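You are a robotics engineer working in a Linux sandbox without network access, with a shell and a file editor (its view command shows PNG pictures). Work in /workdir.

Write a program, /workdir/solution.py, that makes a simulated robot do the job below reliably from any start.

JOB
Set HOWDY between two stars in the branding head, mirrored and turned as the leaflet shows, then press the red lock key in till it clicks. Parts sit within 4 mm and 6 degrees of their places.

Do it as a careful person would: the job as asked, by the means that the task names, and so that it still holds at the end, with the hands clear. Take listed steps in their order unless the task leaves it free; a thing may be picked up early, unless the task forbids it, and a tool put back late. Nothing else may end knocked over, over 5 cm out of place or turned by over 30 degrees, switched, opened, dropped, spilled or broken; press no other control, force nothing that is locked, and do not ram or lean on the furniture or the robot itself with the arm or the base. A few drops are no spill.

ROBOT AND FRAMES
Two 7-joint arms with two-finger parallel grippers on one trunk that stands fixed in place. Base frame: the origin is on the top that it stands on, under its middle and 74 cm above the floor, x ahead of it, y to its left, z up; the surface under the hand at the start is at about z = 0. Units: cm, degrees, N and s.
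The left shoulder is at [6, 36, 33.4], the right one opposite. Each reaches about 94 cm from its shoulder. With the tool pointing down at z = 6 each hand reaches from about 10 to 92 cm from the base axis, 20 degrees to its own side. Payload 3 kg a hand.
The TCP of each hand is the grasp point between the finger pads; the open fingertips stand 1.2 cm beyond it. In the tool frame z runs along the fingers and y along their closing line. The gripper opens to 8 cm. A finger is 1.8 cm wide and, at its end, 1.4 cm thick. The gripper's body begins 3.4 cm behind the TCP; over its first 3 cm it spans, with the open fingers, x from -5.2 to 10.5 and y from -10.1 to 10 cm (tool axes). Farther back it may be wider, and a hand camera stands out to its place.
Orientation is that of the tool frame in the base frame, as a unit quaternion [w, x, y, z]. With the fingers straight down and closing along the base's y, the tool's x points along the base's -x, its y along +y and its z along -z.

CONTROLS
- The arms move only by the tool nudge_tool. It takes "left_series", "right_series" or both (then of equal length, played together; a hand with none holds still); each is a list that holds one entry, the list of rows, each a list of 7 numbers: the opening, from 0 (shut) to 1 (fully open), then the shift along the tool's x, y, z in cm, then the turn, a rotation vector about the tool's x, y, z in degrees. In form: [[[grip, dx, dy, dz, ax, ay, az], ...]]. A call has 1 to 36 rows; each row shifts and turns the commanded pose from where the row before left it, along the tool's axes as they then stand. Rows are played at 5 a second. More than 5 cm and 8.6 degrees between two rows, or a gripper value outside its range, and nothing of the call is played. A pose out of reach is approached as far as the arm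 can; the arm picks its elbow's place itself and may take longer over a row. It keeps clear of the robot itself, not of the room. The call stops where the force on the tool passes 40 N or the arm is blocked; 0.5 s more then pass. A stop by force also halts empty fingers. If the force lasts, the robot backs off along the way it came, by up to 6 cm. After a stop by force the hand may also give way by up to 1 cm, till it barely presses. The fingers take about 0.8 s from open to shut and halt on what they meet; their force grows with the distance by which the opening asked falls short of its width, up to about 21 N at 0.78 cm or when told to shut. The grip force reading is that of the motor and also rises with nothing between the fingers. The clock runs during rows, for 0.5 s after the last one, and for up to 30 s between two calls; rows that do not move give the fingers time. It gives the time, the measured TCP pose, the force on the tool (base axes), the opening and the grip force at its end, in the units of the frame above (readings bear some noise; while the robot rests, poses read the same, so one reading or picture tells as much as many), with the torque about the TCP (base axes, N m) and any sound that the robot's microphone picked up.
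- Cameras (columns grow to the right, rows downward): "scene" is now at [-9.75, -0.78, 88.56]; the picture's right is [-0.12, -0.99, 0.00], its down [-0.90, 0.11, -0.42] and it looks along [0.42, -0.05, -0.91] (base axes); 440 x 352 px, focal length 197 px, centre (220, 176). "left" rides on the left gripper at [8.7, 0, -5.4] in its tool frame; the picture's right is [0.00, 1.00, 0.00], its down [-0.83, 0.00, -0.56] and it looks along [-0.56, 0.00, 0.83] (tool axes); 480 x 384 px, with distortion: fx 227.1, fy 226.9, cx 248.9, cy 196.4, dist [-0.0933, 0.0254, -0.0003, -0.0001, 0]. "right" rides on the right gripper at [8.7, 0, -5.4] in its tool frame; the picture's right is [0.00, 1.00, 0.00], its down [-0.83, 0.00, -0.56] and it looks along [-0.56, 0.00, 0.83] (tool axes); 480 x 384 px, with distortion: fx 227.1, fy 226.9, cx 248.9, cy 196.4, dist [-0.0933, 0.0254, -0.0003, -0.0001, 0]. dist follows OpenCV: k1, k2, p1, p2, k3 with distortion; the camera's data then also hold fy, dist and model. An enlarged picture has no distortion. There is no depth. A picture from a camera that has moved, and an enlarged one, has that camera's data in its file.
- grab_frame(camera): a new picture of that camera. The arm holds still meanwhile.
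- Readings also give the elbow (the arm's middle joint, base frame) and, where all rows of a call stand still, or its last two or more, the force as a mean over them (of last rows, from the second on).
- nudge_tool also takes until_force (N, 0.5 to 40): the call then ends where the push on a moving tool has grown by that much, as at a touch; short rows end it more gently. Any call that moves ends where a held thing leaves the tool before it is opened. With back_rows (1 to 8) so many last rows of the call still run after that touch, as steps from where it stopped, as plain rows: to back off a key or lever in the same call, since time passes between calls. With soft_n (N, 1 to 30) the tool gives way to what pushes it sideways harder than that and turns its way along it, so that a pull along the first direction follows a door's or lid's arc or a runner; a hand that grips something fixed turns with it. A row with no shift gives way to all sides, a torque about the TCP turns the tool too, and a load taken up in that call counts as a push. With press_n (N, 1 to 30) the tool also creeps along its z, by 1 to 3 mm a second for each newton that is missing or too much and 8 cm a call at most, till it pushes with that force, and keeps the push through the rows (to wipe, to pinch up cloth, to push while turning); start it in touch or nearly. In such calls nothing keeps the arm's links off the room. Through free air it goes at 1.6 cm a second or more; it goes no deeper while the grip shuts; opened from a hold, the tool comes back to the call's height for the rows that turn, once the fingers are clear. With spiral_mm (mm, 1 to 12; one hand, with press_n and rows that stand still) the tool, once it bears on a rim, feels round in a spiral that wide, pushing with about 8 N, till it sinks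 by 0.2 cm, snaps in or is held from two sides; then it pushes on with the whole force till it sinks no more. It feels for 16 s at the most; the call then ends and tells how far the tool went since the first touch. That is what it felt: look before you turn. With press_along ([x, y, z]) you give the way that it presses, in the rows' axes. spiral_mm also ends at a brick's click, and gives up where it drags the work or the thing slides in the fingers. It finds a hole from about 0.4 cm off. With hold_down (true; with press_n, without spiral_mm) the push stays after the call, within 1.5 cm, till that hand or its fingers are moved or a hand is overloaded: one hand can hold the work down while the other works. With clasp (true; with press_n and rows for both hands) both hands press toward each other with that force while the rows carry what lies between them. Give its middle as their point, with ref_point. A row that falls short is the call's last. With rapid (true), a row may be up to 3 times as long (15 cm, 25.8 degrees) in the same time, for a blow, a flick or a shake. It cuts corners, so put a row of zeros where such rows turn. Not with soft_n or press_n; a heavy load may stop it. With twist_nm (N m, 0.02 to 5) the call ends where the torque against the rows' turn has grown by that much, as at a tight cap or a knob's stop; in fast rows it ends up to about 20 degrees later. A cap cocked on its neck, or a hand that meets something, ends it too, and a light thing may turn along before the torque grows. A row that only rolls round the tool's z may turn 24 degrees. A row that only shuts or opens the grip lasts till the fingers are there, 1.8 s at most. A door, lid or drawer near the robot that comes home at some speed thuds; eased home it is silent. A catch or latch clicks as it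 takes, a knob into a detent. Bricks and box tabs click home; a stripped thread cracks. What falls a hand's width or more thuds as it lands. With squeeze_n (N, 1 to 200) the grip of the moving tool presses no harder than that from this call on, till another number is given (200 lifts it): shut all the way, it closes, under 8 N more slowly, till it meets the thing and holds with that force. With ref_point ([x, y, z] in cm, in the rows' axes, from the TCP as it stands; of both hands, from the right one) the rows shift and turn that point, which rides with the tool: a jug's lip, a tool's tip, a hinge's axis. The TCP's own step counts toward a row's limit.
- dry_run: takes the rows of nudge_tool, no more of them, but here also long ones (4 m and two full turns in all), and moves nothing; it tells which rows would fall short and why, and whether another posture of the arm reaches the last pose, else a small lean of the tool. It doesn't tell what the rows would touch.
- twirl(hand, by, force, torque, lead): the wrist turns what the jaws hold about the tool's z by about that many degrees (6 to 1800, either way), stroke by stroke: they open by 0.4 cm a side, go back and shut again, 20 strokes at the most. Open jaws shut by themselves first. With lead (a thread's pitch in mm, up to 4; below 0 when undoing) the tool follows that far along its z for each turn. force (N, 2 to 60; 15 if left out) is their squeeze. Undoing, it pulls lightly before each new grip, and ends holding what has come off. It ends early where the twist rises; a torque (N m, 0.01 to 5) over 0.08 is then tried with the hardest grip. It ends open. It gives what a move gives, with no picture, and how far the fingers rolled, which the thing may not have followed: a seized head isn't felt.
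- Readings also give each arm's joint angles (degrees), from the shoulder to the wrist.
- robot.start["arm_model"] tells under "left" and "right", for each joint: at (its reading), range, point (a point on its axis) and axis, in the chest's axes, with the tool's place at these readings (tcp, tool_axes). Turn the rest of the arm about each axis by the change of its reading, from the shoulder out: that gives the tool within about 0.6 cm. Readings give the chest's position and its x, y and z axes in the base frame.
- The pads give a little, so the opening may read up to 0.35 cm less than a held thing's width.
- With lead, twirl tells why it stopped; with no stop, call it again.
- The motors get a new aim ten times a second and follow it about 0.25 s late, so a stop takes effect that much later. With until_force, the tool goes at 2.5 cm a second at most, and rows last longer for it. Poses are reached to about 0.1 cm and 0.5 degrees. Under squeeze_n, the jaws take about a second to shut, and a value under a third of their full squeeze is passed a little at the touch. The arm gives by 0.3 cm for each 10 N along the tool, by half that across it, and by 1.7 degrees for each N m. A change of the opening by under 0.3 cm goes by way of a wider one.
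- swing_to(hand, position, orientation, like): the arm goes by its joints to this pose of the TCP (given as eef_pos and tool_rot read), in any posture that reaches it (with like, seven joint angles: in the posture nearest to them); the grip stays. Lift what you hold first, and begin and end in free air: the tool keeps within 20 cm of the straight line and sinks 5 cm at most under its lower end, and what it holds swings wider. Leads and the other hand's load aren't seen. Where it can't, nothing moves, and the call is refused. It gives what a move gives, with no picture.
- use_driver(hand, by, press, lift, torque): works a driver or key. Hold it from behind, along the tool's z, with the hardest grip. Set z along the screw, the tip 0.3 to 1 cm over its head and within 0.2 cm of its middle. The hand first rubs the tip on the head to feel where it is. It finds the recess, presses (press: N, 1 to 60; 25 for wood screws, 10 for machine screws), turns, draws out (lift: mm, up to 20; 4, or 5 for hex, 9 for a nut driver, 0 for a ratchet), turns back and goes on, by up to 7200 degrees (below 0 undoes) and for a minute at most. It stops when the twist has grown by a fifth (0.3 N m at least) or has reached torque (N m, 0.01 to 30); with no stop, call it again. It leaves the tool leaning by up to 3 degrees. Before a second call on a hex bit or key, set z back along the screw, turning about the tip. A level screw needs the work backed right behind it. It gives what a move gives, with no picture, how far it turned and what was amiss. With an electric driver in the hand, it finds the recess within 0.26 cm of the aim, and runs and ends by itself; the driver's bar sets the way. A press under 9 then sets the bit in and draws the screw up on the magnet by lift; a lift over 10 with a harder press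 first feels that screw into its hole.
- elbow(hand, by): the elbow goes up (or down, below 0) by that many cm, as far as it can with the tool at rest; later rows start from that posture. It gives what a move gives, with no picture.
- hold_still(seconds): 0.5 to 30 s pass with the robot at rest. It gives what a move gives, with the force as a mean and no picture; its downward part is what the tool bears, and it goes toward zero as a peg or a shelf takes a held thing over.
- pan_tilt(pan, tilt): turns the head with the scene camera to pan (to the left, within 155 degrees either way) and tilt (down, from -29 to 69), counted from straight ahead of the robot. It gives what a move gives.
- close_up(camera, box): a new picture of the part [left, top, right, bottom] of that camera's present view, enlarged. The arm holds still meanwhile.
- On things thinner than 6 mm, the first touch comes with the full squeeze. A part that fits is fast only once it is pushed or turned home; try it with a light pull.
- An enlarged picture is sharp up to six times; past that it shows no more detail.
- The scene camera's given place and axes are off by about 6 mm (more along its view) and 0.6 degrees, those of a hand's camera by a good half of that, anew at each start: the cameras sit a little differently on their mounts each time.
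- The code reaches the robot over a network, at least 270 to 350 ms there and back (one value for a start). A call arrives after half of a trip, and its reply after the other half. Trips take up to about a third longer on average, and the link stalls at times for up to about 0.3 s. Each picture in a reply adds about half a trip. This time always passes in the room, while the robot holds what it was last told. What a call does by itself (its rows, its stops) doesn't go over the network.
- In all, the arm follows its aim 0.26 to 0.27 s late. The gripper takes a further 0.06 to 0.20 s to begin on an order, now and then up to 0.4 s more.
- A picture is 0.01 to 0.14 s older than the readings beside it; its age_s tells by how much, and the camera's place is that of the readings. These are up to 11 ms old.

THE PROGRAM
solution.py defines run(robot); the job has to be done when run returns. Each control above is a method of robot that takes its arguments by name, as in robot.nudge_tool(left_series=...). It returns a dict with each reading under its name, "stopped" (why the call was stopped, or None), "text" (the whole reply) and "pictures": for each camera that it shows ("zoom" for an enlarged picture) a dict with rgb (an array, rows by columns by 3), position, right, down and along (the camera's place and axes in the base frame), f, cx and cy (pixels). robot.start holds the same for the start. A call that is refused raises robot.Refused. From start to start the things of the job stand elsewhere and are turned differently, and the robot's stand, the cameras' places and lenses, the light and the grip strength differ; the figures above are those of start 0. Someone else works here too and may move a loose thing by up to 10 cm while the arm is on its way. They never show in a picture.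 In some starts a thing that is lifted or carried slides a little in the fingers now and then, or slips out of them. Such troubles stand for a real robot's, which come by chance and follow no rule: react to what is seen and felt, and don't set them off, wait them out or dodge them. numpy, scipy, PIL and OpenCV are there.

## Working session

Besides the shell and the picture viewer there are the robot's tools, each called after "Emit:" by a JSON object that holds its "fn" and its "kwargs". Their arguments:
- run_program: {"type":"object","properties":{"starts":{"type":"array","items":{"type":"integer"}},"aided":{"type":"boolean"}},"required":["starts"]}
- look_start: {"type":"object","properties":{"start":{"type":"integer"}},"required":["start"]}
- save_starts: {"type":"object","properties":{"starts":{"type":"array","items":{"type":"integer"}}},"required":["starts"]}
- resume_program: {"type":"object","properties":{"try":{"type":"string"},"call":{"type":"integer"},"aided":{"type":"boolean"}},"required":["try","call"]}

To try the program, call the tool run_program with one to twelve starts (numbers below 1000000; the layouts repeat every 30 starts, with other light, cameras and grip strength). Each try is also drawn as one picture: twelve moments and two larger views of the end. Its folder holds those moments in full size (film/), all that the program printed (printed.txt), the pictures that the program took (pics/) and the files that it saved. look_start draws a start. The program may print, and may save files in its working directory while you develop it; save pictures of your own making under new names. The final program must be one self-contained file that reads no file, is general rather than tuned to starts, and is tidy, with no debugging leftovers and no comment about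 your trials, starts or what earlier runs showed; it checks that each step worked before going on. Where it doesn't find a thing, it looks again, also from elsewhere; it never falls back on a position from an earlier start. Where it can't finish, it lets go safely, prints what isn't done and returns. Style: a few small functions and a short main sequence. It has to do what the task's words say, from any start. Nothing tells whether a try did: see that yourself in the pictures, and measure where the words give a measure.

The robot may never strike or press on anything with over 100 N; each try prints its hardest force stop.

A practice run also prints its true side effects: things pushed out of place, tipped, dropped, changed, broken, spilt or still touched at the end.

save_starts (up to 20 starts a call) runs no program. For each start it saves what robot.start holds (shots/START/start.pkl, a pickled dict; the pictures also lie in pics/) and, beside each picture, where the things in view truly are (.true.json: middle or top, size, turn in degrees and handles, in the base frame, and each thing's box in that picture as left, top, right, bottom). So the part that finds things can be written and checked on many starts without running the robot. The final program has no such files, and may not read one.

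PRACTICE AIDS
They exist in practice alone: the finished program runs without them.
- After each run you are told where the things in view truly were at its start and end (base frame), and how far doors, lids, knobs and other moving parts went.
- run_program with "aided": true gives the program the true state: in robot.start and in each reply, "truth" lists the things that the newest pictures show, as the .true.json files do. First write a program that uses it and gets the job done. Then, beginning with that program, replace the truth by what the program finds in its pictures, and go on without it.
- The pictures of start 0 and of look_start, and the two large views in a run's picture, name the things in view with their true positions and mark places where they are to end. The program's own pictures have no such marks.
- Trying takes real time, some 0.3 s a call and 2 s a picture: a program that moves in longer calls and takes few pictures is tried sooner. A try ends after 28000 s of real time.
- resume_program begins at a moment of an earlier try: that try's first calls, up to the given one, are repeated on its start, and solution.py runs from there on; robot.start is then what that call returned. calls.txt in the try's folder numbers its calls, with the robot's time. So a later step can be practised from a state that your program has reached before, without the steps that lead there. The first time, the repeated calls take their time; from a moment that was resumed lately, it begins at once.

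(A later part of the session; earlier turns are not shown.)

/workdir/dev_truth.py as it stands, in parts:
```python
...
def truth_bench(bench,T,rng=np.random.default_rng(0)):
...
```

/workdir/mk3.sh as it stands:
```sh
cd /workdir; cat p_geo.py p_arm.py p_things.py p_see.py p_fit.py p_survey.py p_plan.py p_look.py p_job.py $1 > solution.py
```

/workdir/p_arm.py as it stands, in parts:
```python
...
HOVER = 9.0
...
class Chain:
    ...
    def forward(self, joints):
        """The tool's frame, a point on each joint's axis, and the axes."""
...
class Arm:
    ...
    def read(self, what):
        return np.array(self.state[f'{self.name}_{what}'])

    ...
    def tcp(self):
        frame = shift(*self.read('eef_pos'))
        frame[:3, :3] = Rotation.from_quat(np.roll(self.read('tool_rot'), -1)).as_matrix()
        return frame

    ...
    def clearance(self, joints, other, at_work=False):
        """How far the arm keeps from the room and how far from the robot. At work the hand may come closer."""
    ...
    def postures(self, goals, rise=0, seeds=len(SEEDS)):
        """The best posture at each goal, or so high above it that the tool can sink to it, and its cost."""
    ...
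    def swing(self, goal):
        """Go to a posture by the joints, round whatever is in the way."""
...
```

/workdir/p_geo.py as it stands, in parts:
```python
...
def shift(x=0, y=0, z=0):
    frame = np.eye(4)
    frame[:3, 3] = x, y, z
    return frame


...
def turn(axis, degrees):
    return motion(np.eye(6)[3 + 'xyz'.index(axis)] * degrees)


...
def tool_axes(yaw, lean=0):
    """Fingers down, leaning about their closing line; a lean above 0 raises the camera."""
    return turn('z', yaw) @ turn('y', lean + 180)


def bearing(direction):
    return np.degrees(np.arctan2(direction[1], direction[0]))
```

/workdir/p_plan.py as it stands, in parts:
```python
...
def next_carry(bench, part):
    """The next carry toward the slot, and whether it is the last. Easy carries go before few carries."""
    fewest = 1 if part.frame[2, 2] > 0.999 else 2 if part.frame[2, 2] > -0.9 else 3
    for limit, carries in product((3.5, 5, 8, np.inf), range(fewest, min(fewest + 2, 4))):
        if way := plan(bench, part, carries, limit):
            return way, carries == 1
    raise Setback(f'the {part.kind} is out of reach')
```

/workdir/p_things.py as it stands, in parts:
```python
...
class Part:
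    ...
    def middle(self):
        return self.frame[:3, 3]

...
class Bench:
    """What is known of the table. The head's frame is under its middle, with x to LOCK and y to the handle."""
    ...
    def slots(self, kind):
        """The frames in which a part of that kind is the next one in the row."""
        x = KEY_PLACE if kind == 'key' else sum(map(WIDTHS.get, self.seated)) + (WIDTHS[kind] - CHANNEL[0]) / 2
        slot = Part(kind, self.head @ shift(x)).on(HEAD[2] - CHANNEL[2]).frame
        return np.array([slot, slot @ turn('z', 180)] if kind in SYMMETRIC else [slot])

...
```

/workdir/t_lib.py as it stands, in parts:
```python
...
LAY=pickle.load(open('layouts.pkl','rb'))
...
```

```bash
cd /workdir && grep -h "until_force': 6.5" runs/025_start19/log.txt runs/025_start27/log.txt | cut -c1-130 | head -24; grep -h "shows_top" runs/025_*/log.txt | awk '{print $4}' | sort | uniq -c; grep -h "is_seated" runs/025_start19/log.txt | cut -c1-100
```

```text
  265      move left {'until_force': 6.5} step 0.06 left [-0.04  0.51 -0.1 ] F [ 0.7  0.  -1.6] stopped in row 17 (left hand): the
  268      move left {'until_force': 6.5} step 0.06 left [-0.06  0.51 -0.07] F [ 0.6 -0.7 -1.3] stopped in row 7 (left hand): the 
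  321      move left {'until_force': 6.5} step 0.06 left [-0.01  0.63  0.05] F [ 0.  -0.9  0.2] stopped in row 15 (left hand): the
  322      move left {'until_force': 6.5} step 0.06 left [-0.01  0.61  0.04] F [ 0.6  0.2 -0.5] stopped in row 5 (left hand): the 
  443      move right {'until_force': 6.5} step 0.06 left [-0.01  0.24  0.06] F [-1.3 -1.3  0.6] stopped in row 21 (right hand): t
  445      move right {'until_force': 6.5} step 0.06 left [-0.01  0.23  0.06] F [-0.4 -2.6  0.7] stopped in row 6 (right hand): th
  504      move right {'until_force': 6.5} step 0.06 left [-0.03  0.4  -0.02] F [ 0.4 -1.9 -1.1] stopped in row 20 (right hand): t
  506      move right {'until_force': 6.5} step 0.06 left [-0.03  0.4  -0.04] F [-0.8 -1.6 -1.1] stopped in row 5 (right hand): th
  558      move right {'until_force': 6.5} step 0.06 left [-0.01  0.45  0.08] F [ 0.3 -1.6  0.7] stopped in row 19 (right hand): t
  560      move right {'until_force': 6.5} step 0.06 left [-0.03  0.44  0.07] F [ 0.2 -2.2 -0.1] stopped in row 7 (right hand): th
  615      move right {'until_force': 6.5} step 0.06 left [-0.01  0.29 -0.05] F [ 0.5 -0.7 -0.7] stopped in row 20 (right hand): t
  617      move right {'until_force': 6.5} step 0.06 left [-0.01  0.28 -0.05] F [ 0.4 -2.   0.3] stopped in row 7 (right hand): th
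  681      move right {'until_force': 6.5} step 0.06 left [-0.03  0.39  0.06] F [-0.6 -1.8  0.1] stopped in row 18 (right hand): t
  683      move right {'until_force': 6.5} step 0.06 left [-0.04  0.39  0.11] F [-0.6 -0.9  0.7] stopped in row 7 (right hand): th
  743      move left {'until_force': 6.5} step 0.06 left [0. 0. 0.] F [-1.7 -0.9  0.5] None 
  299      move right {'until_force': 6.5} step 0.06 left [0.   0.08 0.06] F [-1.5  0.  -0.2] stopped in row 22 (right hand): the 
  300      move right {'until_force': 6.5} step 0.06 left [-0.01  0.07  0.06] F [-1.6 -2.2 -0.7] None 
  370      move right {'until_force': 6.5} step 0.06 left [ 0.01  0.27 -0.05] F [-1.2 -1.8 -0.2] stopped in row 21 (right hand): t
  372      move right {'until_force': 6.5} step 0.06 left [-0.01  0.28 -0.03] F [-3.5  0.4 -1.1] stopped in row 5 (right hand): th
  642      move right {'until_force': 6.5} step 0.06 left [ 0.07  0.79 -0.02] F [ 1.6 -1.3  0.2] stopped in row 11 (right hand): t
  644      move right {'until_force': 6.5} step 0.06 left [0.06 0.78 0.01] F [-0.2 -1.3  0.1] stopped in row 5 (right hand): the f
  719      move left {'until_force': 6.5} step 0.06 left [ 0.08  0.49 -0.17] F [ 0.3 -1.9 -1.5] stopped in row 18 (left hand): the
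  720      move left {'until_force': 6.5} step 0.06 left [ 0.09  0.49 -0.16] F [ 2.4 -2.7 -1.7] stopped in row 4 (left hand): the 
  793      move left {'until_force': 6.5} step 0.06 left [0.11 0.62 0.01] F [-0.5 -1.4  0.1] stopped in row 16 (left hand): the fo
      2 star
  271    is_seated s 1.18 [-0.03  0.06  0.08] [ 0.   0.  -0.2] #15
  326    is_seated s 1.16 [-0.02  0.01 -0.03] [ 0.   0.  -0.1] #22
  449    is_seated s 1.14 [0.07 0.02 0.14] [0.  0.  0.3] #32
  510    is_seated s 1.13 [0.06 0.01 0.19] [0.  0.  0.2] #39
  564    is_seated s 1.19 [-0.15  0.01  0.17] [ 0.  0. -0.] #46
  621    is_seated s 1.12 [ 0.14 -0.01  0.18] [ 0.   0.  -0.1] #53
  687    is_seated s 1.21 [0.12 0.04 0.15] [0.  0.  0.1] #60
  747    is_seated s 1.09 [-0.14 -0.    0.04] [0. 0. 0.] #67
  752    is_seated s 0.82 [-0.04  0.01  0.03] [0.  0.  0.2] #69
  752    is_seated s 0.79 [-0.02 -0.03  0.02] [0.  0.  0.1] #70
  752    is_seated s 0.84 [-0.02 -0.    0.05] [ 0.   0.  -0.9] #71
  752    is_seated s 0.80 [-0.01  0.01  0.04] [ 0.   0.  -0.1] #72
  752    is_seated s 0.82 [ 0.02 -0.01 -0.01] [0.  0.  0.2] #73
  752    is_seated s 0.82 [ 0.01 -0.03  0.02] [ 0.   0.  -0.3] #74
  752    is_seated s 0.77 [0.05 0.02 0.02] [ 0.  0. -0.] #75
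  752    is_seated s 0.75 [ 0.06 -0.02  0.13] [0.  0.  0.1] #76
```

```bash
cd /workdir && awk '$0 ~ /(26[5-9]|27[0-9]|28[0-3])\.[0-9]/' runs/025_start29/calls.txt | head -30 | cut -c1-220; echo; head -3 runs/025_start29/calls.txt | cut -c1-200;  grep -c -i refus runs/025_*/calls.txt; grep -c "no free way" runs/025_*/log.txt runs/022_*/log.txt
```

```text
106 267.1 s nudge_tool
107 269.6 s swing_to
108 271.1 s swing_to
109 272.6 s swing_to
110 274.2 s swing_to
111 275.7 s swing_to
112 277.1 s swing_to
113 278.5 s swing_to
114 279.9 s swing_to
115 281.3 s swing_to
116 283.8 s nudge_tool
548 1266.6 s nudge_tool
549 1267.0 s close_up
550 1268.8 s nudge_tool
551 1272.8 s nudge_tool
552 1277.6 s nudge_tool
553 1279.7 s nudge_tool
554 1281.1 s nudge_tool
555 1283.5 s nudge_tool
556 1283.8 s close_up

1 2.4 s nudge_tool
2 4.4 s nudge_tool
3 7.1 s swing_to
runs/025_start0/calls.txt:0
runs/025_start11/calls.txt:0
runs/025_start18/calls.txt:0
runs/025_start19/calls.txt:0
runs/025_start2/calls.txt:0
runs/025_start20/calls.txt:0
runs/025_start27/calls.txt:0
runs/025_start29/calls.txt:0
runs/025_start3/calls.txt:0
runs/025_start5/calls.txt:0
runs/025_start6/calls.txt:0
runs/025_start7/calls.txt:0
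runs/025_start0/log.txt:0
runs/025_start11/log.txt:2
runs/025_start18/log.txt:0
runs/025_start19/log.txt:0
runs/025_start2/log.txt:0
runs/025_start20/log.txt:0
runs/025_start27/log.txt:0
runs/025_start29/log.txt:1
runs/025_start3/log.txt:3
runs/025_start5/log.txt:2
runs/025_start6/log.txt:0
runs/025_start7/log.txt:2
runs/022_start153/log.txt:3
runs/022_start156/log.txt:2
runs/022_start159/log.txt:0
runs/022_start162/log.txt:0
runs/022_start164/log.txt:0
runs/022_start165/log.txt:0
runs/022_start166/log.txt:1
runs/022_start172/log.txt:0
runs/022_start173/log.txt:0
runs/022_start176/log.txt:0
runs/022_start177/log.txt:0
runs/022_start178/log.txt:0
```

```bash
cd /workdir && python3 - <<'EOF'
import pickle
s=pickle.load(open('shots/29/start.pkl','rb'))
keep=dict(arm_model=s['arm_model'],pictures={k:{a:(b if a!='rgb' else None) for a,b in v.items()} for k,v in s['pictures'].items()})
import numpy as np
def plain(x):
    if isinstance(x,dict): return {k:plain(v) for k,v in x.items()}
    if isinstance(x,(list,tuple,np.ndarray)): return [plain(v) for v in x]
    return x.item() if hasattr(x,'item') else x
open('exp6.py','w').write('\nEXTRA=%r\n'%plain(keep)+'''
np.set_printoptions(precision=1,suppress=True,linewidth=170)
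def run(robot):
    for k,v in EXTRA.items(): robot.start[k]=v
    b=Bench(robot); a=b.arms[0]; a.opening=0
    b.head=shift(32.9,-3.8)@turn('z',-85)
    goal=b.slots('star')[0]@shift(z=1.33)@tool_axes(0)
    print(a.joints,a.tcp[:3,3])
    for yaw in(0,180):
        g=b.slots('star')[0]@shift(z=1.33)@tool_axes(yaw); print(yaw,a.postures(g[None],HOVER))
    g=min((b.slots('star')[0]@shift(z=1.33)@tool_axes(yaw) for yaw in(0,180)),key=lambda g:abs(a.postures(g[None],HOVER)[0][0][6]-100))
    call=a.call
    def c(control,**k):
        try: call(control,**k); print('ok',np.array(k.get('like')),a.joints,a.tcp[:3,3])
        except robot.Refused as e: print('REF',np.array(k.get('like')),str(e)[:200]); raise
    a.call=c
    for yaw in (0,180):
        try: a.swing(a.postures((b.slots('star')[0]@shift(z=1.33)@tool_axes(yaw))[None],HOVER)[0][0])
        except Setback as e: print(e)
''')
EOF
sh mk3.sh exp6.py
```

```text
(no output)
```

Emit:
{"fn": "resume_program", "kwargs": {"try": "runs/025_start29", "call": 106}}

```text
start 29: the program ran to its end; ended at 277 s after 11 calls; force stops 0; side effects: bh star is still touched; picture: runs/026_start29/film.png
truly, at the start (base frame, cm): branding head middle [40.5, -3.1, 1.4], turned -85.0 degrees; star type middle [25.6, -7.9, 1.2], turned 166.0 degrees; letter d type middle [21.1, 27.1, 2.0], turned 11.0 degrees; letter w type middle [19.0, -24.4, 2.0], turned 96.0 degrees; letter o type middle [39.9, -17.0, 1.2], turned 61.0 degrees; star type middle [38.7, 21.8, 1.2], turned 44.0 degrees; howdy hat brand leaflet middle [64.8, -4.8, 13.3], turned -93.0 degrees; letter a type middle [30.2, 25.9, 2.0], turned -95.0 degrees; type board middle [26.1, 21.1, 0.4], turned -95.0 degrees
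truly, at the end (base frame, cm): branding head middle [40.5, -3.1, 1.4], turned -85.0 degrees; letter d type middle [21.1, 27.1, 2.0], turned 11.0 degrees; letter w type middle [19.0, -24.4, 2.0], turned 96.0 degrees; letter o type middle [39.9, -17.0, 1.2], turned 61.0 degrees; star type middle [38.7, 21.8, 1.2], turned 44.0 degrees; type board middle [26.1, 21.1, 0.4], turned -95.0 degrees; letter a type middle [30.2, 25.9, 2.0], turned -95.0 degrees; type board middle [26.0, -26.4, 0.4], turned -105.0 degrees; howdy hat brand leaflet middle [64.8, -4.8, 13.3], turned -93.0 degrees
[  66.3   11.6   -0.3  141.7   -0.1   26.9 -127.1] [25.5 -7.7 11.4]
0 (array([[ 51.7,   2.2,   0. , 151.8,  -0. ,  26.1, -33.3]]), array([0.2]))
180 (array([[ -40.8,   76.3,   88.7,  144.5,  -83. ,   78.1, -162.2]]), array([1.7]))
ok [ 61.4   8.5  -0.2 145.1  -0.1  26.6 -95.8] [ 60.5   8.5   0.6 145.1  -0.4  26.3 -96. ] [28.2 -4.4 12. ]
ok [ 56.6   5.3  -0.1 148.4  -0.   26.3 -64.5] [ 60.1   5.4  -3.5 148.3   0.6  26.3 -65.1] [30.5 -1.  12.6]
ok [ 51.7   2.2   0.  151.8  -0.   26.1 -33.3] [ 58.4   2.3  -6.7 151.8   0.8  25.9 -34. ] [32.4  2.6 13. ]
ok [ 46.2   5.9   6.8 148.3  -7.4  30.1 -42.8] [ 45.3   5.9   7.7 148.5  -7.4  29.7 -42.6] [31.8  1.8 11.7]
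ok [ 34.    9.5  20.4 144.9 -15.5  34.3 -51.6] [ 34.2   9.6  20.2 144.8 -15.7  34.2 -51.2] [31.4  0.8 10.8]
ok [ 21.8  13.   33.9 141.4 -23.7  38.5 -60.3] [ 21.8  13.1  33.9 141.4 -23.8  38.5 -60.1] [31.2 -0.7 10.8]
ok [ 10.9  20.4  49.2 139.8 -32.5  46.8 -84.4] [ 11.   20.5  49.1 139.9 -32.6  46.7 -84.3] [26.9 -0.8  9.1]
ok [  -0.    27.8   64.4  138.3  -41.3   55.1 -108.5] [   0.3   27.4   64.1  138.5  -41.    54.6 -108.6] [24.4 -2.  10.4]
ok [ -13.6   44.    72.5  140.4  -55.2   62.8 -126.4] [ -13.3   43.1   72.   140.4  -54.4   62.  -126.9] [24.5  1.1  8.3]
ok [ -27.2   60.2   80.6  142.4  -69.1   70.5 -144.3] [ -26.9   58.1   80.1  142.6  -68.    68.6 -144.9] [26.7  2.   9.4]
ok [ -40.8   76.3   88.7  144.5  -83.    78.1 -162.2] [ -40.7   72.9   88.2  144.5  -81.3   75.2 -162.5] [32.4  2.6 13.1]
```

```bash
cd /workdir && python3 - <<'EOF'
s=open('exp6.py').read()
i=s.index('    for yaw in (0,180):\n        try')
s=s[:i]+'''    for dx,dy in((0,0),(0.03,0.1),(-0.05,0.12),(0.1,0.2)):
        try: a.swing(a.postures((shift(dx,dy)@b.slots('star')[0]@shift(z=1.33)@tool_axes(0))[None],HOVER)[0][0])
        except Setback as e: print(e)
'''
s=s.replace("print(a.joints,a.tcp[:3,3])","print(a.joints,a.tcp[:3,3],b.arms[1].joints,b.arms[1].parked)")
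open('exp6.py','w').write(s)
EOF
sh mk3.sh exp6.py
```

```text
(no output)
```

Emit:
{"fn": "resume_program", "kwargs": {"try": "runs/025_start29", "call": 115}}

```text
start 29: the program ran to its end; ended at 289 s after 11 calls; force stops 0; side effects: bh star is still touched; picture: runs/027_start29/film.png
truly, at the start (base frame, cm): branding head middle [40.5, -3.1, 1.4], turned -85.0 degrees; star type middle [25.6, -7.9, 1.2], turned 166.0 degrees; letter d type middle [21.1, 27.1, 2.0], turned 11.0 degrees; letter w type middle [19.0, -24.4, 2.0], turned 96.0 degrees; letter o type middle [39.9, -17.0, 1.2], turned 61.0 degrees; star type middle [38.7, 21.8, 1.2], turned 44.0 degrees; howdy hat brand leaflet middle [64.8, -4.8, 13.3], turned -93.0 degrees; letter a type middle [30.2, 25.9, 2.0], turned -95.0 degrees; type board middle [26.1, 21.1, 0.4], turned -95.0 degrees
truly, at the end (base frame, cm): branding head middle [40.5, -3.1, 1.4], turned -85.0 degrees; star type middle [32.4, 3.0, 11.5], turned -85.0 degrees; letter y type middle [25.2, 7.2, 1.2], turned -173.0 degrees; letter d type middle [21.1, 27.1, 2.0], turned 11.0 degrees; letter w type middle [19.0, -24.4, 2.0], turned 96.0 degrees; type board middle [26.1, 21.1, 0.4], turned -95.0 degrees; letter a type middle [30.2, 25.9, 2.0], turned -95.0 degrees; type board middle [26.0, -26.4, 0.4], turned -105.0 degrees; howdy hat brand leaflet middle [64.8, -4.8, 13.3], turned -93.0 degrees
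[ -66.9   64.8   91.5  157.9  -68.5   68.8 -147. ] [30.7 14.7 13. ] [  0.4 -25.1 -70.2 114.9  -0.1  70.    0.1] True
0 (array([[ 51.7,   2.2,   0. , 151.8,  -0. ,  26.1, -33.3]]), array([0.6]))
180 (array([[ -40.8,   76.3,   88.7,  144.5,  -83. ,   78.1, -162.2]]), array([1.3]))
ok [ -51.3   58.6   87.3  153.5  -62.1   62.7 -130.4] [ -51.    57.7   87.2  153.5  -61.7   62.1 -130.7] [27.7  8.9 12. ]
ok [ -35.7   52.5   83.1  149.   -55.7   56.6 -113.9] [ -35.5   52.    83.   149.   -55.2   56.3 -114.3] [24.2  3.2 11.4]
ok [-20.   46.3  78.9 144.6 -49.3  50.4 -97.3] [-19.9  45.8  78.7 144.6 -48.8  49.9 -97.6] [20.3 -2.5 11.3]
ok [ -9.7  28.8  66.7 144.8 -35.9  46.7 -89.4] [ -9.5  28.6  66.5 144.8 -35.6  46.5 -89.5] [23.6  1.   8.8]
ok [  0.7  11.2  54.5 145.1 -22.5  43.  -81.5] [  1.2  11.2  54.  145.2 -22.5  42.7 -81.5] [29.4  2.1 11.8]
ok [ 17.7   8.2  36.3 147.3 -15.   37.4 -65.4] [ 17.6   8.3  36.5 147.1 -15.   37.7 -65.1] [29.8  2.8 11. ]
ok [ 34.7   5.2  18.2 149.5  -7.5  31.7 -49.3] [ 34.9   5.3  18.1 149.3  -7.6  32.  -49.3] [30.9  2.8 11.6]
ok [ 51.7   2.2   0.  151.8  -0.   26.1 -33.3] [ 48.6   2.2   3.1 151.6  -0.6  26.4 -33.1] [32.4  2.6 13.1]
ok [ 51.6   2.1   0.  151.9  -0.   26.  -33.4] [ 48.5   2.2   3.1 151.8  -0.6  26.2 -32.8] [32.3  2.7 13.1]
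ok [ 51.7   2.    0.  152.   -0.   26.  -33.3] [ 48.6   2.1   3.2 151.9  -0.6  26.2 -32.6] [32.2  2.7 13. ]
ok [ 51.4   2.1   0.  151.9  -0.   26.  -33.5] [ 48.4   2.1   3.1 151.9  -0.6  26.2 -32.9] [32.4  2.8 13. ]
```

```bash
cd /workdir && python3 - <<'EOF'
s=open('exp6.py').read()
i=s.index('    for dx,dy in')
s=s[:i]+'''    q=np.array([ 51.7,   2.2,   0. , 151.8,  -0. ,  26.1, 146.7]); print(a.chain.low,a.chain.high)
    print(a.clearance(np.linspace(a.joints,q,15),a.other.joints))
    try: a.swing(q)
    except Setback as e: print(e)
'''
open('exp6.py','w').write(s)
EOF
sh mk3.sh exp6.py
```

```text
(no output)
```

Emit:
{"fn": "resume_program", "kwargs": {"try": "runs/025_start29", "call": 106}}

```text
start 29: the program ran to its end; ended at 279 s after 13 calls; force stops 0; side effects: bh star is still touched; picture: runs/028_start29/film.png
truly, at the start (base frame, cm): branding head middle [40.5, -3.1, 1.4], turned -85.0 degrees; star type middle [25.6, -7.9, 1.2], turned 166.0 degrees; letter d type middle [21.1, 27.1, 2.0], turned 11.0 degrees; letter w type middle [19.0, -24.4, 2.0], turned 96.0 degrees; letter o type middle [39.9, -17.0, 1.2], turned 61.0 degrees; star type middle [38.7, 21.8, 1.2], turned 44.0 degrees; howdy hat brand leaflet middle [64.8, -4.8, 13.3], turned -93.0 degrees; letter a type middle [30.2, 25.9, 2.0], turned -95.0 degrees; type board middle [26.1, 21.1, 0.4], turned -95.0 degrees
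truly, at the end (base frame, cm): branding head middle [40.5, -3.1, 1.4], turned -85.0 degrees; star type middle [33.1, 0.5, 13.7], turned 81.0 degrees; letter y type middle [25.2, 7.2, 1.2], turned -173.0 degrees; letter w type middle [19.0, -24.4, 2.0], turned 96.0 degrees; type board middle [26.1, 21.1, 0.4], turned -95.0 degrees; type board middle [26.0, -26.4, 0.4], turned -105.0 degrees; howdy hat brand leaflet middle [64.8, -4.8, 13.3], turned -93.0 degrees
[  66.3   11.6   -0.3  141.7   -0.1   26.9 -127.1] [25.5 -7.7 11.4] [  0.3 -25.2 -70.1 115.   -0.1  69.9   0.2] True
0 (array([[ 51.7,   2.2,   0. , 151.8,  -0. ,  26.1, -33.3]]), array([0.2]))
180 (array([[ -40.8,   76.3,   88.7,  144.5,  -83. ,   78.1, -162.2]]), array([1.7]))
[-164.  -99. -164.    6. -164.  -33. -209.] [164.  99. 164. 174. 164. 179. 119.]
(array([3.3, 3.5, 3.6, 3.8, 3.9, 4. , 4.2, 4.3, 4.4, 4.5, 4.6, 4.7, 4.8, 4.9, 5. ]), array([14.6, 16.9, 17.8, 18.7, 18.7, 18.5, 18.3, 18.1, 17.9, 17.7, 17.5, 17.3, 17.1, 16.9, 16.6]))
ok [ 64.2  10.3  -0.3 143.1  -0.1  26.8 -88. ] [ 62.4  10.3   1.5 143.   -0.7  26.7 -87.6] [26.7 -6.3 11.7]
ok [ 62.1   8.9  -0.2 144.6  -0.1  26.7 -48.9] [ 64.8   9.   -2.7 144.6   1.1  26.6 -50.2] [27.8 -4.9 11.9]
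ok [ 60.    7.6  -0.2 146.   -0.1  26.6  -9.8] [ 59.    7.5   0.8 146.2  -0.3  26.2  -9.6] [28.9 -3.4 12.2]
ok [ 58.    6.2  -0.1 147.5  -0.   26.4  29.4] [ 60.6   6.3  -2.7 147.5   0.7  26.4  28.3] [29.8 -1.9 12.4]
ok [ 55.9   4.9  -0.1 148.9  -0.   26.3  68.5] [ 61.7   5.   -5.7 148.9   1.3  26.3  67.3] [30.8 -0.4 12.6]
ok [ 53.8   3.5  -0.  150.4  -0.   26.2 107.6] [ 62.1   3.6  -8.2 150.4   1.4  26.2 106.2] [31.6  1.1 12.9]
REF [ 51.7   2.2   0.  151.8  -0.   26.1 146.7] it found no way there; nothing moved
ok [ 56.9   2.9  -4.1 151.1   0.7  26.1 126.4] [112.4   5.9 -57.8 150.7  11.2  26.9 119. ] [31.9  1.9 12.9]
REF [ 51.7   2.2   0.  151.8  -0.   26.1 146.7] it found no way there; nothing moved
ok [102.3  -0.8 -47.5 146.1  -2.2  26.1 110.4] [111.9  -0.9 -57.3 146.   -2.8  26.3 111.1] [33.8 -3.4 18.8]
ok [ 85.4   0.2 -31.7 148.   -1.4  26.1 122.5] [144.3  23.6 -85.9 145.4  41.6  34.   92.1] [33.5 -1.4 16.9]
ok [ 68.6   1.2 -15.8 149.9  -0.7  26.1 134.6] [142.7  31.8 -84.2 146.   52.4  40.   97.2] [33.   0.6 14.9]
REF [ 51.7   2.2   0.  151.8  -0.   26.1 146.7] it found no way there; nothing moved
the left arm found no free way
```

```bash
cd /workdir && cat > t_x.py <<'EOF'
exec(open('t_lib.py').read())
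r=NS(start=pickle.load(open('shots/29/start.pkl','rb'))); b=Bench(r); truth_bench(b,LAY[29])
p=min(b.loose,key=lambda p:norm(p.middle[:2]-(25.5,-7.8))); b.loose.remove(p)
a=b.arms[0]; a.other.state={'right_joint angles':a.other.home}
for q in ([66,12,0,142,0,27,-128],[20,30,40,130,0,50,0]):
    a.state={'left_joint angles':np.array(q,float)}
    w,last=next_carry(b,p); print(w.cost,w.above_start,w.above_goal,last)
for q in ([66,12,0,142,0,27,-128],[-66.9,64.8,91.5,157.9,-68.5,68.8,-147]):
    t=a.chain.forward(np.array([q],float))[0][0]; print(t[:3,3],bearing(t[:,1]),t[:3,2])
EOF
python3 t_x.py; sed -n 5,19p runs/025_start29/log.txt | cut -c1-220; sed -n 100,117p runs/025_start29/calls.txt
```

```text
0.62440405334852 [  65.97   11.63   -0.02  141.32    0.01   27.05 -128.07] [ 51.66   2.16   0.02 151.79  -0.    26.05 -33.33] True
1.0173926813008525 [  65.97   11.63   -0.02  141.32    0.01   27.05 -128.07] [ 51.66   2.16   0.02 151.79  -0.    26.05 -33.33] True
[25.26 -7.24 10.84] -103.99947255613245 [-0.01  0.02 -1.  ]
[30.77 14.65 13.04] -141.8554932326096 [-0.16  0.02 -0.99]
  184    best_fit 4 6 key s 0.18 [37.42 51.7   0.7 ] [1. 0. 0.] 37 #6
  205    best_fit 5 6 key s 0.17 [37.5  51.63  0.7 ] [1. 0. 0.] 14 #7
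  205    inspect [36.95 51.27  2.  ] 2.2 ['key'] -> None
  234    best_fit 2 6 key s 0.99 [ 23.17 -23.29   2.5 ] [0. 0. 1.] 75 #8
  234    inspect [ 23.29 -23.22   2.  ] 2.2 ['key'] -> key
  234 parts [('star', 25.7, -7.9, 1), ('H', 18.8, -0.3, 1), ('star', 38.6, 21.9, 1), ('L', 22.3, 21.4, 1), ('O', 39.8, -17.1, 1), ('Y', 25.2, 7.1, 1), ('A', 30.1, 26.0, 1), ('D', 20.9, 27.1, 1), ('W', 18.7, -24.5, 1), ('
  247    best_fit 2 2 star s 1.01 [25.51 -7.83  1.15] [-0. -0.  1.] 166 #9
  247    inspect [25.66 -7.87  1.58] 1 ['star'] -> star
  247 PLAN star left cost 0.8 last True [32.37  2.7   2.75] lean -0 grip [-0.   -0.    1.33] [  66.   12.   -0.  142.    0.   27. -128.]
  253    relocate s 1.12 [ 0.01 -0.01  0.  ] [-0.  -0.   0.4] #10
  257    relocate s 1.09 [0.04 0.01 0.  ] [ 0.  0. -0.] #11
  265      grip 1.93
  281 SETBACK the left arm found no free way
  302      move left {'until_force': 2.5} step 0.2 left [ 0.03 -0.02 -0.83] F [ 0.3 -0.8  0.2] stopped in row 13 (left hand): the force 
  359    head_in s 0.84 [ 0.03 -0.05  0.  ] [ 0.   0.  -1.3] #12
100 257.2 s nudge_tool
101 257.5 s close_up
102 259.8 s nudge_tool
103 261.2 s nudge_tool
104 263.2 s nudge_tool
105 264.6 s nudge_tool
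106 267.1 s nudge_tool
107 269.6 s swing_to
108 271.1 s swing_to
109 272.6 s swing_to
110 274.2 s swing_to
111 275.7 s swing_to
112 277.1 s swing_to
113 278.5 s swing_to
114 279.9 s swing_to
115 281.3 s swing_to
116 283.8 s nudge_tool
117 285.9 s swing_to
```

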